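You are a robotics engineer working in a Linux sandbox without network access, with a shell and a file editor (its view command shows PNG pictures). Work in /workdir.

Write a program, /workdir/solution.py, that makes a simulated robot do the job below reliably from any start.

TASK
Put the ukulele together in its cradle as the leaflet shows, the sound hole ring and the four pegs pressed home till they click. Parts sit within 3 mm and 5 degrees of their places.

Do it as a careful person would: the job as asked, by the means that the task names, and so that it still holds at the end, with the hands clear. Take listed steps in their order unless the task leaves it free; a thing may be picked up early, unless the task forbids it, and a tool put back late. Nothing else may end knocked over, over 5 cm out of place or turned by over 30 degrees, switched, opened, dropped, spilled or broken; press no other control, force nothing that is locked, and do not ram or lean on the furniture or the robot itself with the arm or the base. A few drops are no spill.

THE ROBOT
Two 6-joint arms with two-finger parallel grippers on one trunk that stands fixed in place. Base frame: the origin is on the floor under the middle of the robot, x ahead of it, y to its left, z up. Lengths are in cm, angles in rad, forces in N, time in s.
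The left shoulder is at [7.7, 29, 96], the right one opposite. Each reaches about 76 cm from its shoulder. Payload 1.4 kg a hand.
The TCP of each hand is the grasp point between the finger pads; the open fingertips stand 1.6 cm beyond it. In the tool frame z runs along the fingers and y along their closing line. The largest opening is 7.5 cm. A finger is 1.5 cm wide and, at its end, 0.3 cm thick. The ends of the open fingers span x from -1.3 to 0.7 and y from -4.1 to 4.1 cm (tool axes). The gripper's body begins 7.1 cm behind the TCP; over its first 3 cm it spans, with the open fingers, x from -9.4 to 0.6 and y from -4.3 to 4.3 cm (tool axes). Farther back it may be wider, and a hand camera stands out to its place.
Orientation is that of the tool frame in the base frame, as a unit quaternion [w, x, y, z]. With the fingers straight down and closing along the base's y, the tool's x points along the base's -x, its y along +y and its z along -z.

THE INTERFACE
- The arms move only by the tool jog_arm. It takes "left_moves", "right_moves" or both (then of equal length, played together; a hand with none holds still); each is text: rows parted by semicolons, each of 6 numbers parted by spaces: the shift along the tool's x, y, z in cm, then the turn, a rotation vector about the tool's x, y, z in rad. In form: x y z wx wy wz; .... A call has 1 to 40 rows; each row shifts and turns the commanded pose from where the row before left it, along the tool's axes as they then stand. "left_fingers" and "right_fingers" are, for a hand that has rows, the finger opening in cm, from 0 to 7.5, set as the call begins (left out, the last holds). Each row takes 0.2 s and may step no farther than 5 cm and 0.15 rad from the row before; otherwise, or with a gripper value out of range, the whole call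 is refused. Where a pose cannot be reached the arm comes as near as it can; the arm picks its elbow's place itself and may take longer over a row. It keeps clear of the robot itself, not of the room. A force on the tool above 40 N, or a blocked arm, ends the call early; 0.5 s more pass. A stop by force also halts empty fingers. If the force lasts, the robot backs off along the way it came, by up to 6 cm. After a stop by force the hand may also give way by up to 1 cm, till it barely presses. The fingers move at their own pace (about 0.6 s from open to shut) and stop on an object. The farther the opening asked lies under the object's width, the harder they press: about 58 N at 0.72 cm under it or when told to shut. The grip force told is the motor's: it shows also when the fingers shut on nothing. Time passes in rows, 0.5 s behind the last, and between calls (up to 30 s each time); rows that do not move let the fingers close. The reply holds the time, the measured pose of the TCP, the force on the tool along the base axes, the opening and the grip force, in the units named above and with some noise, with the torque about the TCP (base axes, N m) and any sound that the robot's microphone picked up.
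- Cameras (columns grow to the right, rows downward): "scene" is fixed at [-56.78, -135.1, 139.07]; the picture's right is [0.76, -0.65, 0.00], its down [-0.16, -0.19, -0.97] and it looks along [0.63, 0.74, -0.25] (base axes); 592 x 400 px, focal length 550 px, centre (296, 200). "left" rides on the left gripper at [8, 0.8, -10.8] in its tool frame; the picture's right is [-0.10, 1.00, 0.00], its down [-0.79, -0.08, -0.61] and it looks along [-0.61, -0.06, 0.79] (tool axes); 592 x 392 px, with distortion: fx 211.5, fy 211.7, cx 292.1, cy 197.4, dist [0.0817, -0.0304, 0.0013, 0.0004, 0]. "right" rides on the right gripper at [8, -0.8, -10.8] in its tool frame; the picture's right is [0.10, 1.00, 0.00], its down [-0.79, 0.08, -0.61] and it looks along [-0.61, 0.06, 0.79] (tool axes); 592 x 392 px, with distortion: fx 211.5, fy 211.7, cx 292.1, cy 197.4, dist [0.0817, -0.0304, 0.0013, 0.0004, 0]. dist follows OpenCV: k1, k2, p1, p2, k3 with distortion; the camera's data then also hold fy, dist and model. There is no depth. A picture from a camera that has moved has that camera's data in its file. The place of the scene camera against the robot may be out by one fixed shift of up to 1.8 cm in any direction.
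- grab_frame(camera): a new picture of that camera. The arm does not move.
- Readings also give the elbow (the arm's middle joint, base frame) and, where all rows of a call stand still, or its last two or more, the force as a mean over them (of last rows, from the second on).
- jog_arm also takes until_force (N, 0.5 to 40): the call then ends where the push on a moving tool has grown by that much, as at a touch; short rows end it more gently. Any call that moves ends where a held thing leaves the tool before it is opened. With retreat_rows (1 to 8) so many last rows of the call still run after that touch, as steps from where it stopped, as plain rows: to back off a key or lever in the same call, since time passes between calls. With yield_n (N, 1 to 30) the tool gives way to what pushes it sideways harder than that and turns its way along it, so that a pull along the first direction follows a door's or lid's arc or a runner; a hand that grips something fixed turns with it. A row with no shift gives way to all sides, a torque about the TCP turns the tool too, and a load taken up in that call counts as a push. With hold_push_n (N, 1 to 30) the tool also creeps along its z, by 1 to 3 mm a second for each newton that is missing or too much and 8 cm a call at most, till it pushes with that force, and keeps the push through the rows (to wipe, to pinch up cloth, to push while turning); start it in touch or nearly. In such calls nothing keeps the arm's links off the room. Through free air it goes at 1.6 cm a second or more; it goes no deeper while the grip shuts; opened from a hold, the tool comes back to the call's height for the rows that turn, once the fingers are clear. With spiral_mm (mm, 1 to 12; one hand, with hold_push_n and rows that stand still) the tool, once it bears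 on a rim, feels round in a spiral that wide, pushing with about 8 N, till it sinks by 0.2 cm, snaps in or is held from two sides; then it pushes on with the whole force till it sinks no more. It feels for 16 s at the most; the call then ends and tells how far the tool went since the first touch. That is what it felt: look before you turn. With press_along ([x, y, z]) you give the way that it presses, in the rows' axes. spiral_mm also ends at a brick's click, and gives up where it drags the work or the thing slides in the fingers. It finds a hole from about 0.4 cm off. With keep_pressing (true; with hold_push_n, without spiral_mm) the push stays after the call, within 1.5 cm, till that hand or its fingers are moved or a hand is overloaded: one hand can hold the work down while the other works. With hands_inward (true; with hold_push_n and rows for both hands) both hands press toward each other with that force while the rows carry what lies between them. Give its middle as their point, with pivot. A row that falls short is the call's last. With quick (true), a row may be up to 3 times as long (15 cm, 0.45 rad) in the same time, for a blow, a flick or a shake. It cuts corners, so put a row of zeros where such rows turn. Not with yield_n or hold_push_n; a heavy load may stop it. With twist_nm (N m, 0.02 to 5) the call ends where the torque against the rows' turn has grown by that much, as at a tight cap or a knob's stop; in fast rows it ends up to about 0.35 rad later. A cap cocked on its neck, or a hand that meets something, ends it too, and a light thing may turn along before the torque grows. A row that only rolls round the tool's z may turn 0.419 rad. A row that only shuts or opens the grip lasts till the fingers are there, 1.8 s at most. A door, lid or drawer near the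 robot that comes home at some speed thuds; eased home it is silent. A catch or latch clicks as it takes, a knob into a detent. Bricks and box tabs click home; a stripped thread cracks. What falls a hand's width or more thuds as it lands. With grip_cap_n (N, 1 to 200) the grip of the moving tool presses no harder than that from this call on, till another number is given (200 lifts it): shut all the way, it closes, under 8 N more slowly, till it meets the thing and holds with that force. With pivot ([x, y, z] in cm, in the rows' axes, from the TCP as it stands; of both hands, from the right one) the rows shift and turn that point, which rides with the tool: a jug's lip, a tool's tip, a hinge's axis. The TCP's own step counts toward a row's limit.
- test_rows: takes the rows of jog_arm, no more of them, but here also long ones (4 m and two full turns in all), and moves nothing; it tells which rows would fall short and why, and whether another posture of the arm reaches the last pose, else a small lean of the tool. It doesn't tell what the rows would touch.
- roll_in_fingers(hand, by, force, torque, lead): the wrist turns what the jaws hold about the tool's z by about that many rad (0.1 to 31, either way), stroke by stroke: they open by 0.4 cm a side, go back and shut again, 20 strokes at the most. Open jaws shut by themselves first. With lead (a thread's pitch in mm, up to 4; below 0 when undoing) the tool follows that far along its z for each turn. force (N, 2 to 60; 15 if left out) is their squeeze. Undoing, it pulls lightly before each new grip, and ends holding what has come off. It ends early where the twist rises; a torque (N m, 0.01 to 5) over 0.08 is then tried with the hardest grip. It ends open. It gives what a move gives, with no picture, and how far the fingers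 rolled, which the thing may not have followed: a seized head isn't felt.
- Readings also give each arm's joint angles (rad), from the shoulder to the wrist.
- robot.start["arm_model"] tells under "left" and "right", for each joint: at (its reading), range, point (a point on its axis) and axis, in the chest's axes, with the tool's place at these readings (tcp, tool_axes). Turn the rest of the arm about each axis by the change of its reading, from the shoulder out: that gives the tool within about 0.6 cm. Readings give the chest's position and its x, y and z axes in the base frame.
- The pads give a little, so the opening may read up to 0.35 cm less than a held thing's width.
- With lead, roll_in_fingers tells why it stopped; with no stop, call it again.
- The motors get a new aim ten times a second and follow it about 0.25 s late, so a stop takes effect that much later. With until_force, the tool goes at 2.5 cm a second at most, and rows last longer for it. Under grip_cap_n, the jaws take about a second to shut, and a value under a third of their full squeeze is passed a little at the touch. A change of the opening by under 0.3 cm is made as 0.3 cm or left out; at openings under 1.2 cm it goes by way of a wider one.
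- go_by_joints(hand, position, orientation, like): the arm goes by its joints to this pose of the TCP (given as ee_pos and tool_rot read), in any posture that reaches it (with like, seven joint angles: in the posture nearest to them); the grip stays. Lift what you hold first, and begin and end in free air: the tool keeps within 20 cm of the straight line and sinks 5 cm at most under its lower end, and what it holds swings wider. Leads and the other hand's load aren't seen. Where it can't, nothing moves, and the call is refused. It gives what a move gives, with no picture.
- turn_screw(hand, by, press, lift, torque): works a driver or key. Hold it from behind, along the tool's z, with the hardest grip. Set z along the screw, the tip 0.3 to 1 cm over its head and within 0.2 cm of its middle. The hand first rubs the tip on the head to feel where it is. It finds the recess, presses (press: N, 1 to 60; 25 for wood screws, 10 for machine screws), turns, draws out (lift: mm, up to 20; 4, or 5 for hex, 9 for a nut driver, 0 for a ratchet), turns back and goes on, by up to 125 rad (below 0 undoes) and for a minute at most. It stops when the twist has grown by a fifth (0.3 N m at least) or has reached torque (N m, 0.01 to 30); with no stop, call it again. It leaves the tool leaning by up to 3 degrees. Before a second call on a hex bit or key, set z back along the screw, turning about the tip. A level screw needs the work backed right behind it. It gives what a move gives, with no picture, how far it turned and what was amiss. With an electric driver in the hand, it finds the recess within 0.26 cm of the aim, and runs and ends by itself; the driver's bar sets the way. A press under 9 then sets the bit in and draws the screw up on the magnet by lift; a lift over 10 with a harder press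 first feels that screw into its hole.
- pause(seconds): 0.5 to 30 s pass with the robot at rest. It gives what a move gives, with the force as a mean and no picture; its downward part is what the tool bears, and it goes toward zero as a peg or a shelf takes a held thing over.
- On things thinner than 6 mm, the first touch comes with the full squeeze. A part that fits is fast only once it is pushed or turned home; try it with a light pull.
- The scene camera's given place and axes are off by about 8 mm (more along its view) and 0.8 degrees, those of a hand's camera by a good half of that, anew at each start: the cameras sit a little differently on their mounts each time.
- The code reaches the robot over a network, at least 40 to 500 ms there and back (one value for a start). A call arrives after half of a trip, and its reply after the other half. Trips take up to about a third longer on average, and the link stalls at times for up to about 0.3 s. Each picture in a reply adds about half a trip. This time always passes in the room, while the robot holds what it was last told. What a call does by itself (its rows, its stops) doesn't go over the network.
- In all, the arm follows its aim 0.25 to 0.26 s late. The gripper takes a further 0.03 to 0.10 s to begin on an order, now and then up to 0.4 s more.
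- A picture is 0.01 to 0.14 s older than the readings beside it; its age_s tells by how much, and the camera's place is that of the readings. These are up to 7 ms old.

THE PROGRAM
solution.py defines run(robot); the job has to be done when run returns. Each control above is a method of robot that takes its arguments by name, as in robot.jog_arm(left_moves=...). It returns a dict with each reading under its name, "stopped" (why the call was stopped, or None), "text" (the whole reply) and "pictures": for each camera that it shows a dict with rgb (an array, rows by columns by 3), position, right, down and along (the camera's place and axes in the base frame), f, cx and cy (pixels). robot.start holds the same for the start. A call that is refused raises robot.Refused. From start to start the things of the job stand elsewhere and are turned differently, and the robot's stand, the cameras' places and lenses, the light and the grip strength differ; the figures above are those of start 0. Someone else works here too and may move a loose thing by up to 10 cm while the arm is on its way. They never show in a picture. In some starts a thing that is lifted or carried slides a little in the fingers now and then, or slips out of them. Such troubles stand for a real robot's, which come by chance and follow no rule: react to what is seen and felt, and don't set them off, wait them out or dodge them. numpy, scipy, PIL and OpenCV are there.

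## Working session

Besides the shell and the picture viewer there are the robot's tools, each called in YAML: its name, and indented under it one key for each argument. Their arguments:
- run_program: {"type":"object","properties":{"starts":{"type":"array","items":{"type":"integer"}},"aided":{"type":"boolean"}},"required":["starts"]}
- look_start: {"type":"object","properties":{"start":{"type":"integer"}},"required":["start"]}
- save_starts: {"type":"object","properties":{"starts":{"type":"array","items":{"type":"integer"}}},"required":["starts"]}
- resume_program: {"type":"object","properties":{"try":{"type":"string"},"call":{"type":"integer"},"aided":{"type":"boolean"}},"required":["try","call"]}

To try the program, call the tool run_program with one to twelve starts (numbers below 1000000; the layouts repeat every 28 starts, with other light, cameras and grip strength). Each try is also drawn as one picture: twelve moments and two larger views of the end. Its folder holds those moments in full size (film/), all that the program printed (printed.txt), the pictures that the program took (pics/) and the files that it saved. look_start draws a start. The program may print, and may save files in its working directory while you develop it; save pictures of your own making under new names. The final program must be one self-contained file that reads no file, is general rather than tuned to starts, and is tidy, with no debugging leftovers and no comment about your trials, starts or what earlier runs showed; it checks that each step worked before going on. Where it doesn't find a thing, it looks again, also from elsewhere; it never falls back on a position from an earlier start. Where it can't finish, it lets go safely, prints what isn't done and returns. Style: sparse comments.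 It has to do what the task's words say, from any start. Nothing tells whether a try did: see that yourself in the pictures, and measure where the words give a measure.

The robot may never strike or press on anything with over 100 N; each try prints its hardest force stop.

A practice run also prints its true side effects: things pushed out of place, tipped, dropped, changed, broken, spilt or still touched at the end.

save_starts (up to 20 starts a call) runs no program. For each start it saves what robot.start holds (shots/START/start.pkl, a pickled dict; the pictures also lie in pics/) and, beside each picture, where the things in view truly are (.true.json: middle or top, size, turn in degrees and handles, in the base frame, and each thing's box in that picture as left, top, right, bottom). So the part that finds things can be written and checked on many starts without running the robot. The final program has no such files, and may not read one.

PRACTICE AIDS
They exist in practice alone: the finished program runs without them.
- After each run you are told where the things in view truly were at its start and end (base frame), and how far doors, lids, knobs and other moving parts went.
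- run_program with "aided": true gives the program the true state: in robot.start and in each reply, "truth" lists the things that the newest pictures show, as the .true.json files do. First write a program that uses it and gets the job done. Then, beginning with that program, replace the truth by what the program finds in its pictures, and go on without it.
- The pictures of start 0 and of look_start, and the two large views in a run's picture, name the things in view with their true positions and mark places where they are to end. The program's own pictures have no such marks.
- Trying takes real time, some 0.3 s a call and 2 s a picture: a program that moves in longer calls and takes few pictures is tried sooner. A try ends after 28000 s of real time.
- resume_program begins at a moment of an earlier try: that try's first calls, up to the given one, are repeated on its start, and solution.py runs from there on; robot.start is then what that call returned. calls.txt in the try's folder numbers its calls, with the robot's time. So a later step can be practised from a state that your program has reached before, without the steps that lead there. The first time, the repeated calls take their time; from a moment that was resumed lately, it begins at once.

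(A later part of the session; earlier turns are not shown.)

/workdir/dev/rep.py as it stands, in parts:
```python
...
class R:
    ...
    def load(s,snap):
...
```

View /workdir/runs/046_start46/film.png

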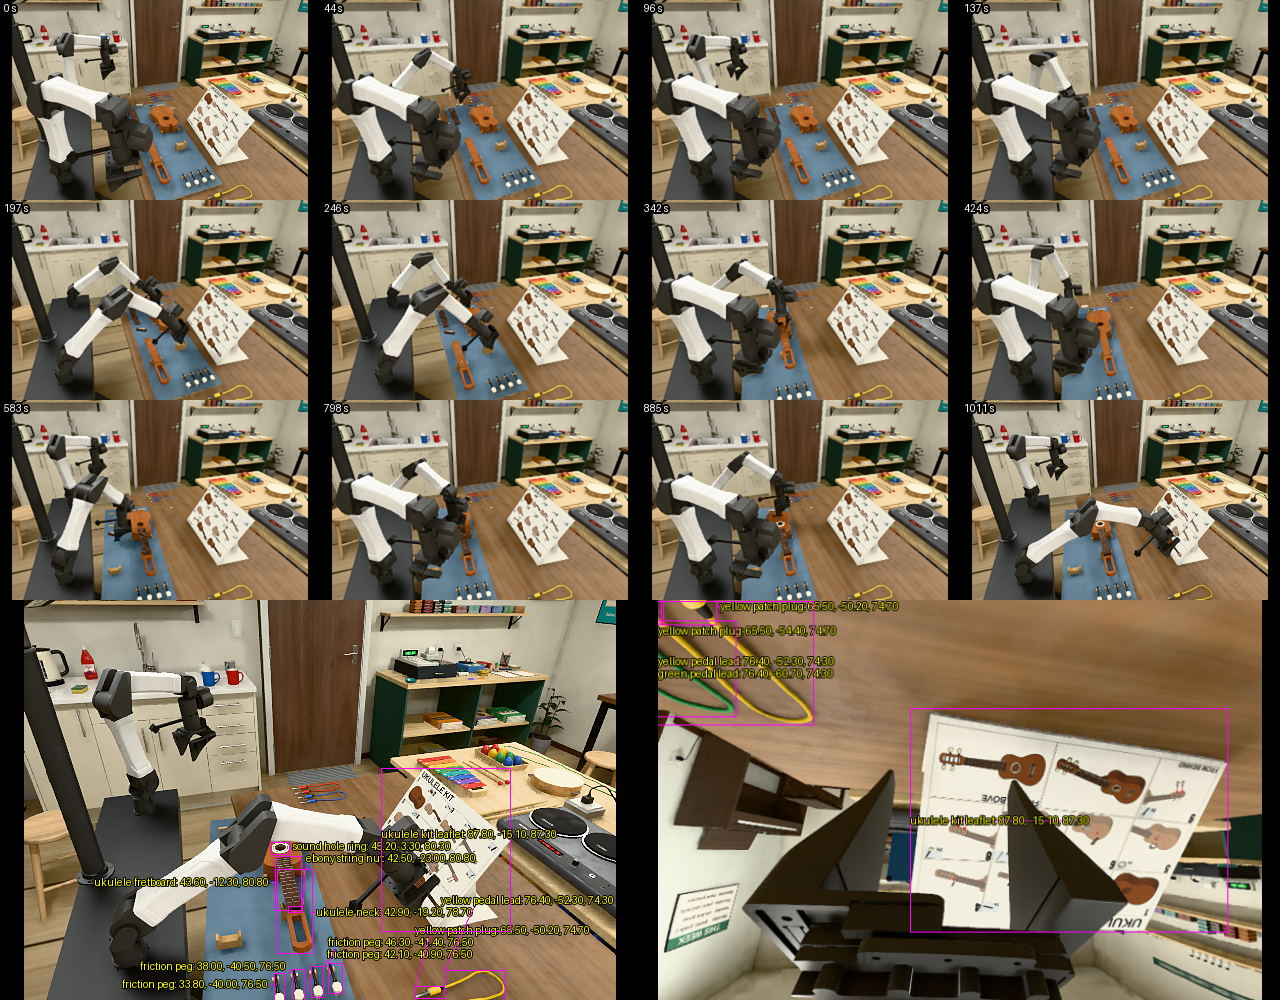

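```bash
cd /workdir/dev; cat src/h_scene.py
```

```text
# ---------------------------------------------------------------- the scene

PARK = ((22, 42, 99), 30, 0)
SEARCHED = ((4, 21), (-10, 22), (-15, -5), (-13, -24), (11, 13), (-5, -46), (3, -25), (12, 0), (-24, 5), (2, -48), (-24, -30), (0, 0))


def poses_of(bodies):
    return {body: (body.T, body.cov) for body in bodies}


def restore(poses):
    for body, (T, cov) in poses.items():
        body.move_to(T)
        body.cov = cov


class Scene:
    """What is known of the kit, and the moves that serve to see it."""

    def __init__(self, robot):
        self.robot, self.arms = robot, [Arm(robot, name) for name in SIDES]
        self.arms[0].partner, self.arms[1].partner = self.arms[::-1]
        self.body = Part('body')
        self.body.found = True
        self.fixtures = [Thing(name, shape, mute=name in ('table', 'rails')) for name, shape in FIXTURES.items()] + [self.body]
        self.parts = [Part(kind) for kind in ('neck', 'fretboard', 'ring', 'bridge', 'peg', 'peg', 'peg', 'peg', 'nut', 'saddle')]
        self.table, self.neck = self.named('table'), self.named('neck')
        self.seats = seats_of(self.body, self.neck, self.named('bridge'))
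        self.views, self.random = [], np.random.default_rng(0)

    def named(self, name):
        return next(thing for thing in self.fixtures + self.parts if thing.name == name)

    def standing(self):
        return [part for part in self.parts if part.found and not part.riding]

    def things(self, arm):
        return self.fixtures + self.standing() + ([arm.held] if arm.held else []) + hand_things(arm.opening)

    def space(self, without=None):
        return Space([(part.shape, part.T) for part in self.standing() if part is not without], self.table.T)

    def picture(self, arm):
        view = View(self.robot.grab_frame(camera=arm.name)['pictures'][arm.name], arm.T, arm.mount)
        view.cov, view.opening = arm.doubt()[1] + spread(.1, .2), arm.opening
        dump(self, arm, view) #DEV
        return view

    def station(self, arm, place, heading, lean):
        """Goes to a pose given in the base frame, well above the table."""
        arm.swing(backward(arm.side, pose(np.multiply(place, (1, arm.side, 1)), leaning(heading * arm.side * DEG, lean * DEG))), 7.5)

    def locate(self, arm):
        """Finds the camera's place on the hand and the board's place before the arm."""
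        for place, lean in (((40, 25, 97), 16), ((36, 18, 102), 10), ((42, 32, 104), 8), ((34, 26, 96), 24)):
            self.station(arm, place, 0, lean)
            view, hand = self.picture(arm), hand_things(arm.opening)
            start, cov = view.T, view.cov
            fingers, mounts, view.mount = hand_things(arm.opening, False), [], np.eye(4)
            for x, z in itertools.product((-.4, .4), (-1.3, 0, 1.3)):
                view.T, view.cov = arm.mount @ pose((0, x, z)), spread(.5, .25)
                mounts.append((agreement(view.fit(fingers, [view], (16, 10, 6, 3, 2)), fingers)[0], view.T))
            share, view.mount = max(mounts, key=lambda mount: mount[0])
            log('mount', share, gap(arm.mount, view.mount)) #DEV
            for seed in range(3 * (share > .75)):
                view.T, view.cov = start, cov
                align_by_colour(view, hand, seed)
                view.cov = spread(1.5, 3)
                view.fit(self.fixtures + hand, [view], (16, 10))
                view.cov = spread(1., 2)
                if agreement(view.fit(self.fixtures + hand, [view], (10, 6, 3)), self.fixtures)[0] > .6:
                    arm.mount = view.mount
                    arm.learn(view.T, view.cov)
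                    arm.mismatches = 0
                    self.views.append(view)
                    log('located', arm.name, arm.errors[:3], arm.errors[3:9] / DEG) #DEV
                    return
        raise Trouble('the board was not found')

    def park(self, arm):
        T = arm.pose_at(backward(arm.side, pose(np.multiply(PARK[0], (1, arm.side, 1)), leaning(PARK[1] * arm.side * DEG, 0))))
        if norm(gap(arm.T, T)[:3]) > 3:
            self.travel(arm, T, alone=False)

    @staticmethod
    def raised(arm, T, height, room):
        """Joint angles for a pose above T, drawn toward the shoulder or away from it as the reach and the room demand."""
        inward = unit((shoulder(arm.side) + arm.errors[:3] - T[:3, 3]) * (1, 1, 0))
        poses = np.array([moved(T, height * (Z + share * inward)) for share in (0, .15, .3, .6, -.3, -.6)])
        options = arm.joints(poses)
        return options[np.argmax(np.minimum(leeway(options), .1) + .14 * (room(poses) > 0))]

    def travel(self, arm, T, opening=None, alone=True):
        """Takes the hand to a pose, over whatever lies between; to be alone, it sends the other one aside."""
        if alone:
            self.park(arm.partner)
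        space, goal = self.space(), arm.joints(T)
        load = apply(arm.held.T, arm.held.shape.points) if arm.held else np.zeros((0, 3))
        room_at, best = lambda poses: space.room(arm, moved(poses, -1.2 * Z), max(arm.opening, opening or 0), load), None
        for up, down in sorted(itertools.product((0, 3, 6, 10, 15), repeat=2), key=sum):
            stops = [self.raised(arm, arm.T, up, room_at), self.raised(arm, T, down, room_at)]
            poses = np.array([arm.pose_at(q) for q in np.linspace(*stops, 4 + int(abs(stops[1] - stops[0]).max() / .06))])
            room = room_at(poses).min()
            if leeway(stops[1]) > -.05 and (leeway(stops[0]) > -.05 or not up) and (best is None or room > best[0]):
                best = room, up, down, stops
                if room == len(MARGINS):
                    break
        if best is None or best[0] < 1:
            raise Trouble('there is no free way for the %s hand' % arm.name)
        _, up, down, stops = best
        log('travel', arm.name, best[:3], T[:3, 3]) #DEV
        if up:
            arm.line(arm.pose_at(stops[0]), 2.5)
        arm.swing(stops[1] if down else goal, opening)
        if down:
            arm.line(T, 2.)

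    def match(self, view, things, free):
        """Fits a view and the free parts; where that is poor, again with a wider reach or with the neck swung in its joint."""
        only = self.fixtures + [thing for part in free for thing in part.group()]
        before, swinging, best = poses_of([view, *free]), self.neck.seat and self.neck in free, (-1,)
        for reaches, swing in [((12, 6, 3, 2), 0), ((24, 16, 10, 6, 3, 2), 0)] + [((12, 6, 3, 2), a) for a in (-1.2, 1.2, -2.4, 2.4) if swinging]:
            restore(before)
            self.neck.move_to(self.neck.T @ pose(turn=rot(swing * DEG * Z)))
            view.cov = view.cov * (reaches[0] / 12) ** 3
            result = view.fit(things, [view, *free], reaches, only)
            share, count = agreement(result, {*self.fixtures, *(part for part in free if not part.riding and result[part][0] > .5)})
            share = (share * count + .6 * 8) / (count + 8)  # a picture of the bare table neither agrees nor disagrees
            score = min(share, result[self.neck][0] if swinging and result[self.neck][1] > 40 else 1)
            if score > best[0] + .04:
                best = score, share, result, poses_of(before)
            if score > .55:
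                break
        restore(best[3])
        return best[1:3]

    def look(self, arm, *focus):
        """Takes a picture and corrects the arm's pose and the near parts' by it; the parts in focus have to show."""
        view, things = self.picture(arm), self.things(arm)
        riders = [rider for part in [self.body, *self.parts] for rider in part.riders]
        free = [part for part in [self.body, *self.parts] if part in things and part not in riders and
                (part in focus or part.riding or view.range_of(part) < 30)]
        for part in free:
            part.expect(part in focus)
        before = poses_of([view, *free])
        share, result = self.match(view, things, free)
        log('look', arm.name, share, gap(before[view][0], view.T) * (1, 1, 1, 57, 57, 57), *['%s %.2f %d' % (p.name, *result[p]) for p in free]) #DEV
        if share < .45:
            restore(before)
            snap(view, things) #DEV
            arm.mismatches += 1
            raise Trouble('a picture does not match the scene')
        arm.mismatches = 0
        arm.learn(view.T, view.cov)
        self.views = self.views[-5:] + [view]
        if arm.held: log('  held', gap(before[arm.held][0], arm.held.T) * (1, 1, 1, 57, 57, 57), apply(arm.T @ arm.held.T, arm.held.middle), np.arcsin((arm.T @ arm.held.T)[2, :2]) / DEG, truth(arm.held)) #DEV
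        for part in free:
            if part is not self.body and not part.seat and result[part][0] < (.35 if part.riding and part.name == 'nut' else .7) and result[part][1] > 12:
                self.refit(view, things, part, *result[part], *before[part])
        snap(view, things) #DEV
        for part in focus:
            if not part.found:
                raise Trouble('the %s is not where it was' % part.name)
        return view

    def refit(self, view, things, part, share, count, T, cov):
        """Tries wider for a part that fits badly, and gives it up if it is clearly gone."""
        best = share, part.T, part.cov
        part.move_to(T)
        part.cov = cov + part.slide(.4, 16) if part.riding else cov
        if not part.riding:
            part.loosen(.4, 6 if part.name not in ('neck', 'fretboard') else 2)
        starts = [(T @ step(d), part.cov) for d in (np.zeros(6), *self.random.multivariate_normal(np.zeros(6), part.cov, 7))]
        starts += [(H, spread(.1, 4)) for H in HOLDERS['peg'] if part.name == 'peg' and not part.riding and norm(gap(H, T)[:3]) < 1]
        for start, part.cov in starts:
            part.move_to(start)
            share, seen = view.fit(things, [part], (10, 6, 3, 2), part.group())[part]
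            if part.riding:
                share = share * min(seen / count, 1) - norm(gap(T, part.T)[3:]) / (80 * DEG) - norm(part.place - apply(T, part.middle)) / 6
            if share > best[0] + .08:
                best = share, part.T, part.cov
        share, T, part.cov = best
        part.move_to(T)
        there, shown = presence(view, things, part)
        log('  refit', part.name, share, there, shown) #DEV
        if shown > .3 and (share < .35 or share < .55 and there < .4):
            self.lose(part)

    def lose(self, part):
        part.last_seen = next((apply(arm.T, part.place) for arm in self.arms if arm.held is part), part.place)
        part.found, self.views = False, self.views[-1:]

    def face(self, part, view):
        """Turns a part that looks much alike from both sides round, if the picture speaks for that."""
        things, T, options = self.fixtures + self.standing() + hand_things(view.opening), part.T, []
        for turn in HALF_TURNS[:2]:
            part.T, part.cov = T @ turn, part.doubt(.1, 1)
            share = view.fit(things, [part], (3, 2), [part])[part][0]
            options.append((share + min(presence(view, things, part)[0], 1), part.T))
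        log('  face', options[0][0], options[1][0]) #DEV
        part.T = options[int(options[1][0] > options[0][0] + .08)][1]

    def guesses(self, part, view, known):
        """Poses that a missing part may have, with the height of what it would lie on: in its holders, hanging from its hole, by colour."""
        yield [(T, None) for T in HOLDERS.get(part.name, []) if all(norm(T[:3, 3] - other.T[:3, 3]) > 1 for other in self.standing())]
        holes = [seat for seat in self.seats if seat.kind == part.name == 'peg' and part.handled and not seat.part]
        yield [(seat.T @ turned_about(-4.3 * X, rot(-a * DEG * Y)) @ pose(-3.8 * X), TOP) for seat in holes[:1] for a in (14, 26, 38)]
        heights = self.space().heights
        for floors in [(0, TABLE_Z)] + [(TOP, TOP + .56)] * (part.handled and part.name != 'neck'):
            evidence, found = unexplained(view, known, part.name in THIN and floors[0] == 0), []
            for floor, turn in itertools.product(floors, RESTING[part.name]):
                allowed = lambda plan: ~kept_out(plan, self.table.T) & ((floor <= 0) | (abs(heights[cells(plan)] - floor) < .35))
                found += [(T, floor) for T in candidates(view, evidence, part.shape, turn, floor, allowed, 4)]
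            yield found

    def spot(self, part, view):
        """The best pose that one picture offers for a missing part: its score, the pose, its covariance and flatness."""
        known, best = self.fixtures + self.standing() + hand_things(view.opening), (0,)
        for guesses in self.guesses(part, view, known):
            for part.T, floor in guesses:
                level = part.floor()
                if floor in (0, TABLE_Z) and level not in (floor, None):
                    continue
                part.flat, part.cov = floor is None or level == floor and part.name not in ('neck', 'peg'), part.doubt(.03, .3)
                part.loosen(*((.1, 1) if floor is None else (.6, 3 if part.name in ('neck', 'fretboard') else 9)))
                share, count = view.fit(known + [part], [part], (4, 2) if floor is None else (10, 6, 3, 2), [part], 2)[part]
                there, shown = presence(view, known + [part], part)
                score = share * min(there / .75, 1) * min(shown / .6, 1) * min(count / 25, 1) * min(42 / view.range_of(part), 1) ** .5
                if kept_out(part.place[:2], self.table.T, 1.3 * (part.name in THIN)) or part.name == 'saddle' and floor is None and there < .7:
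                    score = 0
                if score > best[0] and not any(norm(part.place - place) < 1.5 for place in part.not_at):
                    best = score, part.T, part.cov, part.flat
            if best[0] > .75:
                break
        return best

    def viewpoint(self, point, nearest, along):
        """An arm and a pose from which its camera has a free and near view of a point, from above or along a direction."""
        space, options = self.space(), []
        for arm in self.arms:
            heading = np.arctan2(*(point - shoulder(arm.side) - arm.errors[:3])[1::-1])
            draws = self.random.uniform((-.6, -.15, .15, nearest), (.6, .9, .62, 44), (400, 4))
            turns = np.array([leaning(heading + a, lean) for a, lean, _, _ in draws])
            rays = (turns @ rot(-draws[:, 2:3] * Y))[..., 2]
            poses = np.array([pose(point - d * ray - R @ arm.mount[:3, 3], R) for R, ray, d in zip(turns, rays, draws[:, 3])])
            sight = point - rays[:, None] * np.arange(1.5, 16, .5)[:, None]
            able = (leeway(arm.joints(poses)) > .1) & (space.room(arm, moved(poses, -2.5 * Z), 7.5) == len(MARGINS))
            cost = draws[:, 3] + rays @ (14 * Z if along is None else -45 * along) + 30 * (sight[..., 2] < space.heights[cells(sight)]).any(1) + 5 * abs(draws[:, 0])
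            cost += 6 * (norm(arm.T[:3, 3] - poses[:, :3, 3]) > 30) + 12 * (norm(arm.T[:3, 3] - poses[:, :3, 3]) < 5)
            options += [(c, arm, T) for c, T in zip(cost[able], poses[able])]
        if not options:
            raise Trouble('a place cannot be looked at')
        return min(options, key=lambda option: option[0])[1:]

    def look_at(self, point, *focus, nearest=19, along=None):
        arm, T = self.viewpoint(np.array(point, float), nearest, along)
        self.travel(arm, T, 7.5)
        return self.look(arm, *focus)

    def glance(self, point):
        try:
            return [self.look_at(point)]
        except Trouble:
            if any(arm.mismatches > 1 for arm in self.arms):
                raise
            return []

    def find(self, part, looks=40):
        """Seeks a part in the latest pictures, then in new ones from all over the board.

        A weak find, and a thin part outside its holder, count only if a second picture shows the same.
        """
        places = [np.r_[place, 0] if place[0] < 10 else apply(self.table.T, (*place, 0)) for place in SEARCHED]
        homes = [apply(T, part.middle) for T in HOLDERS.get(part.name, [])]
        if part.last_seen is not None:
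            places = sorted(places + [part.last_seen], key=lambda place: norm(place - part.last_seen))
        part.not_at, suspect, views = part.not_at[-2:], None, self.views
        for k in range(looks):
            score, *found = max([(0,)] + [self.spot(part, view) for view in views], key=lambda result: result[0])
            middle = apply(found[0], part.middle) if score > .45 else None
            log('find', part.name, score, middle) #DEV
            again = suspect is not None and middle is not None and norm(middle - suspect) < 1.5
            plain = part.name not in THIN or middle is not None and any(norm(middle - home) < .5 for home in homes)
            if score > .6 and again or score > .72 and plain:
                part.found, (part.T, part.cov, part.flat) = True, found
                return True
            if suspect is not None:
                part.not_at.append(suspect)
            if k % 14 == 13:
                part.not_at = []
            suspect = None if again else middle
            if suspect is None:
                places.append(places.pop(0))
            views = self.glance(places[-1] if suspect is None else suspect)
        return False


SNAPS = [0] #DEV
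DUMPS = [] #DEV
def dump(job, arm, view): #DEV
    DUMPS.append(dict(arm=arm.name, snap=SNAPS[0] + 1, T=view.T, cov=view.cov, mount=view.mount, opening=view.opening, table=job.table.T, parts=[(p.T, p.cov, p.found, p.riding, p.flat, p.seat and job.seats.index(p.seat)) for p in job.parts + [job.body]], truth=TRUTH.get('now'))) #DEV
def snap(view, things): #DEV
    import sys; sys.path.insert(0, '/workdir/dev'); import viz #DEV
    SNAPS[0] += 1; cv2.imwrite('o%03d.jpg' % SNAPS[0], viz.overlay(None, view, things, 2, spacing=3)); log('  snap', SNAPS[0]) #DEV
```

```bash
cd /workdir/dev; cat src/e_find.py; ls ../runs/046_start46/*.jpg | wc -l;  head -60 ../runs/046_start46/log.txt | cut -c1-200
```

```text
# ---------------------------------------------------------------- finding

def rays_of(view, stride):
    height, width = view.rgb.shape[:2]
    pixels = np.stack(np.meshgrid(np.arange(0, width, stride), np.arange(0, height, stride)), -1).astype(float)
    camera = np.array([[view.f[0], 0, view.centre[0]], [0, view.f[1], view.centre[1]], [0, 0, 1]])
    return cv2.undistortPoints(pixels.reshape(-1, 1, 2), camera, np.array(view.dist, float)).reshape(pixels.shape)


def sampled(view, image, points):
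    """The image's values where points in the camera's axes show; zero outside."""
    u = points[..., :2] / np.maximum(points[..., 2:], .1)
    return cv2.remap(image.astype(np.float32), view.pixels(u).astype(np.float32), None, cv2.INTER_LINEAR)


def align_by_colour(view, hand, seed):
    """Brings a view that is far off near enough for the edges to take over."""
    cost, u = view.cost[:, ::8, ::8], rays_of(view, 8).reshape(-1, 2)
    rays = np.c_[u, np.ones(len(u))].astype(np.float32)
    chosen = np.isinf(view.cast(hand, u)[0]) & (unit(rays) @ (view.T @ view.mount)[2, :3] < -.3) & (cost.min(0) < 8).ravel()
    material, rays = cost.argmin(0).ravel()[chosen], rays[chosen]
    on_felt = np.select([material == FELT, np.isin(material, (WOOD, DARK))], [1, -.05], -.4)
    on_body = np.select([material == FELT, material == WOOD], [-1, .6], 0)
    random, cov = np.random.default_rng(seed), view.cov
    for blur in np.geomspace(2, .3, 12):
        guesses = random.multivariate_normal(np.zeros(6), cov, 500)
        cameras = np.array([view.T @ step(guess) @ view.mount for guess in guesses], np.float32)
        way = np.moveaxis(cameras[:, :3, :3] @ rays.T, 1, 0)
        origin = cameras[:, :3, 3].T[..., None]
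        (x, y), top = (origin[:2] + way[:2] * (z - origin[2]) / np.minimum(way[2], -.01) for z in (0, TOP))
        board = np.minimum(16 - abs(x + 6.5), 40 - abs(y + 14))
        body = np.max([r - np.hypot(p[0], p[1] - middle) for p in ((x, y), top) for middle, r in ((4.6, 7.5), (-6.3, 5.8))], 0)
        score = np.clip(board / blur, -1, 1) @ on_felt + np.clip(body / blur, -1, 1) @ on_body
        best = guesses[np.argsort(-score)[:30]]
        view.T, cov = view.T @ step(best.mean(0)), np.cov(best.T) + .15 * cov


def agreement(result, things):
    count = sum(result[t][1] for t in things)
    return sum(result[t][0] * result[t][1] for t in things) / max(count, 1e-6), count


def unexplained(view, things, thin):
    """For each material, how much each pixel speaks for something of it that is not among the things.

    Thin parts are told by their contrast with the surroundings, which holds in the hand's shadow too.
    """
    u = rays_of(view, 2)
    _, owner, material, _ = view.cast(things, u.reshape(-1, 2))
    full = lambda image: cv2.resize(image.reshape(u.shape[:2]).astype(np.uint8), view.rgb.shape[1::-1], interpolation=cv2.INTER_NEAREST)
    grown = lambda mask, size: cv2.dilate(full(mask), np.ones((size, size), np.uint8)) > 0
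    if thin:
        light = np.uint8(np.log(cv2.GaussianBlur(view.rgb.sum(2), (0, 0), .5) + 18) * 38)
        contrast = (light.astype(np.float32) - cv2.medianBlur(light, 19)) / 38
        bare = ~grown(~np.array([t.name in ('board', 'table', 'body') for t in things] + [False])[owner], 4)
        return {BONE: np.clip(10 * contrast - .5, -2, 4) * bare, BLACK: np.clip(-7 * contrast - .5, -2, 4) * bare}
    known = np.full(view.rgb.shape[:2], 6, np.float32)
    for m in np.unique(material):
        known = np.where(grown(material == m, 3), np.minimum(known, view.cost[m]), known)
    return np.clip(known - view.cost, -3, 4) * ~full(np.isin(material, (HAND, ROOM))).astype(bool)


def template(shape, turn):
    """Points and materials of a lying part's upper faces, and points round it."""
    corners = shape.edges[:, 0] @ turn.T
    low, high = corners.min(0), corners.max(0)
    grid = np.stack(np.meshgrid(*[np.arange(low[k] - 1.25, high[k] + 1.3, .1) for k in (0, 1)]), -1)
    rays = np.c_[grid.reshape(-1, 2), np.full(grid[..., 0].size, -300.)]
    depth, face = shape.cast(300 * turn[2], rays @ turn)
    inside = np.isfinite(depth)
    away = cv2.distanceTransform((~inside).reshape(grid.shape[:2]).astype(np.uint8), cv2.DIST_L2, 3).ravel()
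    random = np.random.default_rng(0)
    top, around = (random.choice(np.flatnonzero(m), n) for m, n in ((inside, 110), ((away > 7) & (away < 11), 50)))
    materials = shape.materials[face[top]]
    return (np.c_[rays[top, :2], 300 * (1 - depth[top]) - low[2]], materials,
            np.c_[rays[around, :2], np.full(50, (high[2] - low[2]) / 2)], np.bincount(materials).argmax(), -low[2])


def kept_out(points, table, margin=0.):
    x, y = np.moveaxis((points - table[:2, 3]) @ table[:2, :2], -1, 0)
    return (x > 17.5) | np.any([(x0 < x) & (x < x1) & (y0 - margin < y) & (y < y1 + margin) for x0, x1, y0, y1, _ in KEEP_OUT], 0)


def candidates(view, evidence, shape, turn, floor, allowed, count):
    """The likeliest poses of a part that lies at some height, turned any way about the vertical."""
    cell, pad = .2, 160
    top, materials, around, main, rise = template(shape, turn)
    plan = np.stack(np.meshgrid(np.arange(-34, 32, cell), np.arange(-64, 42, cell), indexing='ij'), -1)
    to_camera, maps = inv(view.T @ view.mount), {}
    keys = [(m, z, 1) for m, z in zip(materials, np.round(2 * top[:, 2] - .4) / 2)] + [(main, z, -1) for z in around[:, 2]]
    for m, z, sign in set(keys):
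        seen = sampled(view, evidence[m], apply(to_camera, np.dstack([plan, np.full(plan.shape[:2], floor + z)])))
        maps[m, z, sign] = np.pad(seen / len(top) if sign > 0 else -.7 * np.maximum(seen, 0) / len(around), pad)
    size = norm(shape.high - shape.low)
    yaws, stride = np.arange(0, 360, 3 if size > 15 else 10) * DEG, 2 if size > 5 else 1
    score = np.zeros((len(yaws), *plan[::stride, ::stride].shape[:2]), np.float32)
    for total, yaw in zip(score, yaws):
        for key, (i, j) in zip(keys, np.round(np.r_[top, around] @ rot(yaw * Z)[:2].T / cell).astype(int) + pad):
            total += maps[key][i:i + plan.shape[0]:stride, j:j + plan.shape[1]:stride]
    score *= allowed(plan[::stride, ::stride])
    for _ in range(count):
        k, i, j = np.unravel_index(score.argmax(), score.shape)
        if score[k, i, j] < .3:
            return
        yield pose((*plan[stride * i, stride * j], floor + rise), rot(yaws[k] * Z) @ turn)
        score[np.cos(yaws - yaws[k]) > 0, max(i - 5, 0):i + 6, max(j - 5, 0):j + 6] = 0


def presence(view, things, part):
    """About 1 if the picture has the colours of the part and 0 if those behind it; and the share of it in view."""
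    corners = apply(view.frame(part), part.shape.edges[:, 0])
    u = np.clip(corners[:, :2] / np.maximum(corners[:, 2:], 1), -1.8, 1.8)
    grid = np.stack(np.meshgrid(*np.linspace(u.min(0) - .035, u.max(0) + .035, 80).T), -1)
    u, inside = grid.reshape(-1, 2), view.within(grid, 1).ravel()
    front, covered, _, colour = view.cast([part], u)
    back, _, material, behind = view.cast([t for t in things if t is not part], u)
    shown, seen = inside & (front < back + .05) & (covered == 0), view.colours(grid).reshape(-1, 3).clip(0)
    around = inside & (covered < 0) & ~np.isin(material, (HAND, ROOM, DARK))
    if shown.sum() < 5 or around.sum() < 20:
        return 0., 0.
    gain = np.median((seen[around] + 5) / (behind[around] + 5), 0)
    gain = np.sqrt(gain * gain.mean())
    wanted, found = (np.log((c + 25) / (behind[shown] + 25)) for c in (colour[shown], seen[shown] / gain))
    return (wanted * found).sum() / ((wanted ** 2).sum() + .01), shown.sum() / (covered == 0).sum()
82
mount 0.95 [ 0.22  0.42 -0.23 -0.00 -0.00 -0.00]
located left [-64.61  -7.78 -74.97] [ 0.10 -0.17 -0.15 -3.29 -0.92 -0.57]
mount 0.88 [ 0.28  0.08  0.59 -0.00  0.00 -0.00]
located right [-63.71  -7.93 -74.87] [-0.48 -0.21 -0.17 -1.52 -0.12  3.42]
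travel right (np.int64(4), 0, 0) [ -0.78 -46.31  10.51]
look right 0.71 [ 0.31  0.14  0.23 -0.44 -0.40  0.45]
  snap 1
travel right (np.int64(4), 0, 0) [-40.94 -50.82  24.27]
travel left (np.int64(4), 0, 0) [-2.19 20.59  6.18]
look left 0.90 [ 0.11  0.16 -0.03  0.02  0.89 -0.05] body 0.94 215
  snap 2
find neck 0.92 [-16.44 -32.13   2.31]
FOUND neck True [-16.44 -32.13   2.31]
find fretboard 0.95 [-18.00  11.92   1.05]
FOUND fretboard True [-18.00  11.92   1.05]
find ring 0.65 [-10.69  26.51  -0.05]
travel left (np.int64(4), 0, 0) [-11.86  25.30   5.77]
look left 0.95 [-0.13 -0.10 -0.05 -0.07 -0.41 -0.08] body 0.93 131 fretboard 0.98 681
  snap 3
find ring 0.91 [-11.04  26.42   0.41]
FOUND ring True [-11.04  26.42   0.41]
find bridge 0.80 [-23.17   3.78  -0.83]
FOUND bridge True [-23.17   3.78  -0.83]
find peg 0.98 [  1.76 -47.95   1.61]
FOUND peg True [  1.76 -47.95   1.61]
find peg 0.98 [  6.00 -47.99   1.62]
FOUND peg True [  6.00 -47.99   1.62]
find peg 0.97 [ -2.47 -47.92   1.61]
FOUND peg True [ -2.47 -47.92   1.61]
find peg 0.94 [ -6.74 -48.00   1.59]
FOUND peg True [ -6.74 -48.00   1.59]
find nut 0.84 [-3.45 20.46  1.30]
FOUND nut True [-3.45 20.46  1.30]
find saddle 0.69 [ 16.14 -43.06  -0.75]
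travel left (np.int64(4), 0, 0) [-41.42  34.41  23.95]
travel right (np.int64(4), 0, 0) [  8.26 -41.47   8.45]
look right 0.95 [-0.06 -0.12  0.10  0.32  0.34 -0.13] peg 0.89 21 peg 0.99 115
  snap 4
find saddle 0.57 [ 15.13 -41.46  -0.75]
travel right (np.int64(4), 0, 0) [  3.25 -43.18   8.26]
look right 0.85 [-0.02  0.02 -0.00 -0.03  0.05 -0.10] peg 0.95 134 peg 0.94 91 peg 0.00 0
  snap 5
find saddle 0.80 [ 15.04 -41.43  -0.77]
FOUND saddle True [ 15.04 -41.43  -0.77]
CHECKPOINT 1 done 0 call 18 pics 7 t 86
travel right (np.int64(4), 0, 0) [-41.09 -50.46  24.21]
travel left (np.int64(4), 0, 0) [-23.52   2.82   5.36]
look left 0.91 [-0.13 -0.03  0.13 -0.01 -0.31 -0.18] body 0.00 0 neck 0.62 62 fretboard 0.96 622 bridge 0.97 171
  refit neck 0.62 0.71 0.08
  snap 6
TROUBLE bring_near the bridge cannot be taken
ROUTE bridge 2.58 left lean/tilt [-7.50  0.00] [-0.21  0.00  1.75] [-23.45   4.08   0.27] [-16.99  -3.99   0.00]
travel left (np.int64(4), 0, 0) [-26.60   4.61   6.28]
look left 0.89 [ 0.06 -0.20  0.03  0.25 -0.27  0.41] body 0.96 236 fretboard 0.88 280 bridge 0.85 162
  snap 7
  face 1.79 0.41
look left 0.86 [ 0.11  0.07 -0.04  0.05 -0.06 -0.18] body 0.89 258 fretboard 0.82 345 bridge 0.84 158
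  snap 8
  settle 0 0.45
  settle 1 0.20
```

```bash
cd /workdir/dev; export PYTHONPATH=.:$PYTHONPATH; python mont.py /tmp/m.jpg 2 0.75 ../runs/046_start46/o001.jpg ../runs/046_start46/o002.jpg ../runs/046_start46/o004.jpg ../runs/046_start46/o005.jpg; grep -n "KEEP_OUT" src/*.py; grep -n -A6 "^KEEP_OUT" src/b_shapes.py; cat /tmp/t5.py | head -40
```

```text
src/e_find.py:81:    return (x > 17.5) | np.any([(x0 < x) & (x < x1) & (y0 - margin < y) & (y < y1 + margin) for x0, x1, y0, y1, _ in KEEP_OUT], 0)
src/g_space.py:6:KEEP_OUT = ((15.5, 19, -34, 9, 4), (19, 30, -34, 9, 25), (-1.2, 30, 29.7, 55, .4), (-1.2, 30, -80, -57.6, .4))
src/g_space.py:59:        for *sides, z in KEEP_OUT:
import pickle,numpy as np,build,itertools,copy,glob
S=build.module()
for f in sorted(glob.glob('/workdir/runs/04[0-4]_start*/ck1.pkl')):
    ck=pickle.load(open(f,'rb'))
    S.Arm.__init__=lambda s,r,n:vars(s).update(copy.deepcopy(ck['arms'][n=='right']),robot=r,held=None)
    job=S.Job(None); job.clear_away=lambda *a:None
    def haul(sh):
        print(f[14:26],np.round(sh,1),[round(float(S.plan_haul(a,sh,job.space())[0]),1) for a in job.arms]); job.arms=job.after_haul(sh)
    job.haul=haul
    for p,v in zip(job.parts+[job.body],ck['parts']): vars(p).update(v,seat=None,riders=[])
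    try: job.bring_near()
    except S.Trouble as e: print(e)
```

View /tmp/m.jpg

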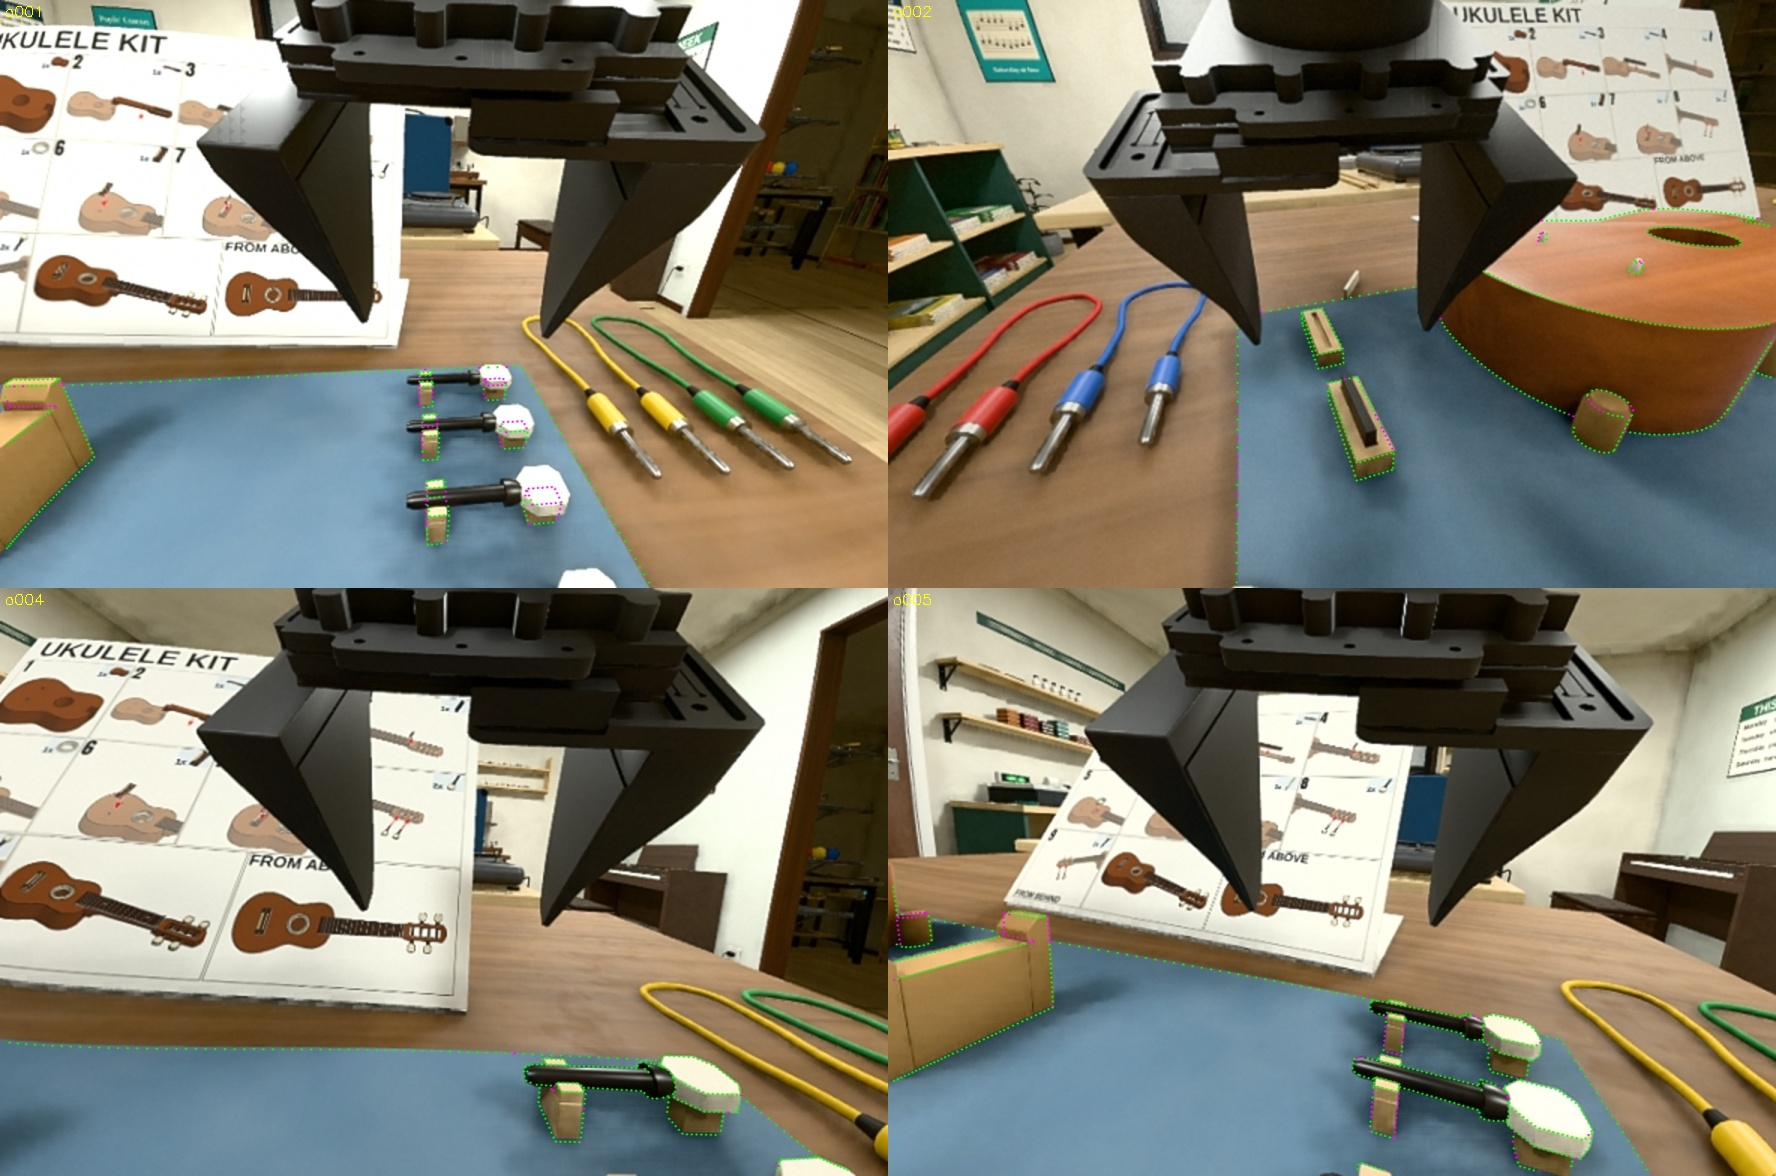

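```bash
cd /workdir; python - <<'E'
import json,glob,collections
for s in range(28):
    T={}
    for f in glob.glob(f'shots/{s}/pics/*.true.json'):
        d=json.load(open(f)); d=d['things'] if isinstance(d,dict) else d
        for t in d: T[t['name']]=t
    b=next(t for n,t in T.items() if n.endswith('body'))['centre']
    out=[]
    for n,t in T.items():
        if 'leaflet' in n or 'saddle' in n or 'lead' in n:
            out.append('%s %.1f %.1f y%s'%(n.split()[0][:3]+n.split()[-1][:4],t['centre'][0]-b[0],t['centre'][1]-b[1],t.get('yaw')))
    print(s,b[:2],' | '.join(sorted(out)))
print([t for n,t in T.items() if 'leaflet' in n])
E
sed -n 1,75p dev/src/g_space.py
```

```text
0 [63.0, 13.0] 
# ---------------------------------------------------------------- room to move

CELL, CORNER, GRID = .1, np.array([-45, -80]), (800, 1350)
MARGINS, TRUNK = (.1, .2, .4, .8), (16, 24)
# The leaflet, and the leads that lie on either side of the board: x, y and height.
KEEP_OUT = ((15.5, 19, -34, 9, 4), (19, 30, -34, 9, 25), (-1.2, 30, 29.7, 55, .4), (-1.2, 30, -80, -57.6, .4))


def cells(points):
    i, j = np.moveaxis(((points[..., :2] - CORNER) / CELL).astype(int), -1, 0)
    return np.clip(i, 0, GRID[0] - 1), np.clip(j, 0, GRID[1] - 1)


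def stamp(heights, shape, T):
    corners = apply(T, shape.points)
    (i0, i1), (j0, j1) = cells(np.array([corners.min(0) - .3, corners.max(0) + .5]))
    plan = np.stack(np.meshgrid(np.arange(i0, i1), np.arange(j0, j1), indexing='ij'), -1)
    eye = corners.mean(0) + 300 * Z
    rays = np.c_[(plan.reshape(-1, 2) + .5) * CELL + CORNER - eye[:2], np.full(plan.size // 2, -300.)]
    depth = shape.cast(apply(inv(T), eye), rays @ T[:3, :3])[0].reshape(plan.shape[:2])
    heights[i0:i1, j0:j1] = np.maximum(heights[i0:i1, j0:j1], eye[2] - 300 * depth)


def fill(heights, outline, z):
    cv2.fillConvexPoly(heights, np.int32((outline - CORNER) / CELL)[:, ::-1].copy(), float(z))


def fixed_heights():
    heights = np.full(GRID, TABLE_Z, np.float32)
    fill(heights, rectangle(-22.5, 9.5, -54, 26), 0)
    for name, shape in [*FIXTURES.items(), ('body', SHAPES['body'])]:
        if name not in ('table', 'board'):
            stamp(heights, shape, np.eye(4))
    return heights


def hand_points():
    """Points on the fingertips and on the rest of the hand; the fourth number is the side that they open to."""
    def finger(levels):
        for z, side in itertools.product(levels, (-1, 1)):
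            back, thick = (np.interp(z, (-5.5, -1.13, 1.49), values) for values in ((-6.25, -2.84, -.58), (2.56, .73, .26)))
            yield from ((x, side * y, z, side) for x in np.linspace(back, .62, 3 if z > -2 else 4) for y in (0, thick))

    carriers = [(x, side * 3.3, z, side) for x in (-9, -6, -3, .9) for z in (-6, -9) for side in (-1, 1)]
    palm = [(x, y, z, 0) for x in (-9.4, -4, .9) for y in (-4.7, -1.6, 1.6, 4.7) for z in (-7, -10)]
    camera = [(x, y, z, 0) for x, z in ((4, -11), (7, -10), (9, -9.8), (10.4, -11.4), (10, -13)) for y in (-2, 0, 2)]
    return np.array(list(finger((1.49, .9, .1)))), np.array([*finger((-1.13, -2.5, -4, -5.5)), *carriers, *palm, *camera])


FIXED_HEIGHTS = fixed_heights()
TIPS, HULL = hand_points()


class Space:
    """The heights of all that is in the way, widened by several margins."""

    def __init__(self, placed, table):
        self.heights = FIXED_HEIGHTS.copy()
        for *sides, z in KEEP_OUT:
            fill(self.heights, apply(table, level(rectangle(*sides), 0))[:, :2], z)
        for shape, T in placed:
            stamp(self.heights, shape, T)
        widened = lambda r: cv2.dilate(self.heights, np.ones((2 * round(r / CELL) + 1,) * 2, np.uint8))
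        self.fine = [widened(r) - .04 for r in MARGINS]
        self.coarse = [widened(3 * r) + 1.5 * r for r in MARGINS]

    @staticmethod
    def clear(maps, points):
        """How many of the margins each set of points keeps."""
        where = cells(points)
        return sum((points[..., 2] > m[where]).all(-1) for m in maps)

    def room(self, arm, T, opening, load=np.zeros((0, 3))):
        place = lambda p: p @ np.swapaxes(T[:, :3, :3], 1, 2) + T[:, None, :3, 3]
        opened = lambda p: place(p[:, :3] + np.multiply.outer(opening * np.ones(len(T)) / 2, np.outer(p[:, 3], Y)))Traceback (most recent call last):
  File "<stdin>", line 7, in <module>
StopIteration
```

```bash
cd /workdir; python - <<'E'
import json,glob,collections,re
D={0:(5,0),3:(0,-5),6:(0,-5),4:(0,5),8:(0,5),21:(0,5),5:(0,10),9:(0,10),17:(0,10),7:(5,5),11:(5,5),10:(5,0),12:(0,-10),16:(0,-10),23:(0,-10),13:(-10,10),14:(10,5),18:(5,-5),19:(-5,5),22:(10,0)}
import pickle
seen=collections.defaultdict(dict)
for f in glob.glob('runs/*/dumps.pkl'):
    s=int(f.split('start')[1].split('/')[0])%28
    try: d=pickle.load(open(f,'rb'))
    except Exception as e: continue
    for v in d[:12]:
        for t in v.get('truth') or []:
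            if 'leaflet' in t['name'] or 'lead' in t['name']: seen[s][t['name']]=t
for f in glob.glob('shots/*/pics/*.true.json'):
    s=int(f.split('/')[1])%28
    d=json.load(open(f)); d=d['things'] if isinstance(d,dict) else d
    for t in d:
        if 'leaflet' in t['name'] or 'lead' in t['name']: seen[s][t['name']]=t
for s in sorted(seen):
    dx,dy=D.get(s,(0,0))
    print(s,(dx,dy),' | '.join('%s %.1f %.1f y%s'%(n[:3]+n[-4:],t['centre'][0]-58-dx,t['centre'][1]-13-dy,t.get('yaw')) for n,t in sorted(seen[s].items())))
print([t for n,t in seen[18].items() if 'leaflet' in n])
E
```

```text
0 (5, 0) blulead 13.4 32.3 yNone | grelead 13.4 -68.7 yNone | redlead 13.4 40.7 yNone | yellead 13.4 -60.3 yNone
1 (0, 0) blulead 13.4 32.3 yNone | grelead 13.4 -68.7 yNone | yellead 13.4 -60.3 yNone
2 (0, 0) blulead 13.4 32.3 yNone | grelead 13.4 -68.7 yNone | guiflet -3.1 22.2 y-90.0 | redlead 13.4 40.7 yNone | ukuflet 25.3 -11.5 y-100.0 | yellead 13.4 -60.3 yNone
3 (0, -5) blulead 13.4 32.3 yNone | grelead 13.4 -68.7 yNone | redlead 13.4 40.7 yNone | yellead 13.4 -60.3 yNone
4 (0, 5) blulead 13.4 32.3 yNone | grelead 13.4 -68.7 yNone | redlead 13.4 40.7 yNone | ukuflet 25.2 -9.7 y-89.0 | yellead 13.4 -60.3 yNone
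5 (0, 10) blulead 13.4 32.3 yNone | grelead 13.4 -68.7 yNone | redlead 13.4 40.7 yNone | ukuflet 25.5 -20.7 y-91.0 | yellead 13.4 -60.3 yNone
6 (0, -5) blulead 13.4 32.3 yNone | grelead 13.4 -68.7 yNone | redlead 13.4 40.7 yNone | ukuflet 25.1 -15.4 y-92.0 | yellead 13.4 -60.3 yNone
11 (5, 5) blulead 13.4 32.3 yNone | grelead 13.4 -68.7 yNone | redlead 13.4 40.7 yNone | ukuflet 25.7 -15.0 y-93.0 | yellead 13.4 -60.3 yNone
12 (0, -10) blulead 13.4 32.3 yNone | grelead 13.4 -68.7 yNone | redlead 13.4 40.7 yNone | ukuflet 25.2 -17.3 y-87.0 | yellead 13.4 -60.3 yNone
13 (-10, 10) blulead 13.4 32.3 yNone | grelead 13.4 -68.7 yNone | redlead 13.4 40.7 yNone | ukuflet 25.1 -13.6 y-83.0 | yellead 13.4 -60.3 yNone
14 (10, 5) blulead 13.4 32.3 yNone | grelead 13.4 -68.7 yNone | redlead 13.4 40.7 yNone | ukuflet 25.6 -14.2 y-88.0 | yellead 13.4 -60.3 yNone
18 (5, -5) blulead 13.4 32.3 yNone | grelead 13.4 -68.7 yNone | guiflet -3.1 22.2 y-90.0 | redlead 13.4 40.7 yNone | ukuflet 24.8 -23.1 y-94.0 | yellead 13.4 -60.3 yNone
20 (0, 0) blulead 13.4 32.3 yNone | grelead 13.4 -68.7 yNone | redlead 13.4 40.7 yNone | yellead 13.4 -60.3 yNone
21 (0, 5) blulead 13.4 32.3 yNone | grelead 13.4 -68.7 yNone | redlead 13.4 40.7 yNone | yellead 13.4 -60.3 yNone
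22 (10, 0) blulead 13.4 32.3 yNone | grelead 13.4 -68.7 yNone | redlead 13.4 40.7 yNone | yellead 13.4 -60.3 yNone
[{'name': 'ukulele kit leaflet', 'centre': [87.8, -15.1, 87.3], 'size': [42.0, 19.3, 26.5], 'yaw': -94.0, 'tilt': 0, 'foot_top_z': [74.0, 100.5]}, {'name': 'guitar pickup leaflet', 'centre': [59.9, 30.2, 55.8], 'size': [42.0, 19.3, 26.5], 'yaw': -90.0, 'tilt': 0, 'foot_top_z': [42.5, 69.0]}]
```

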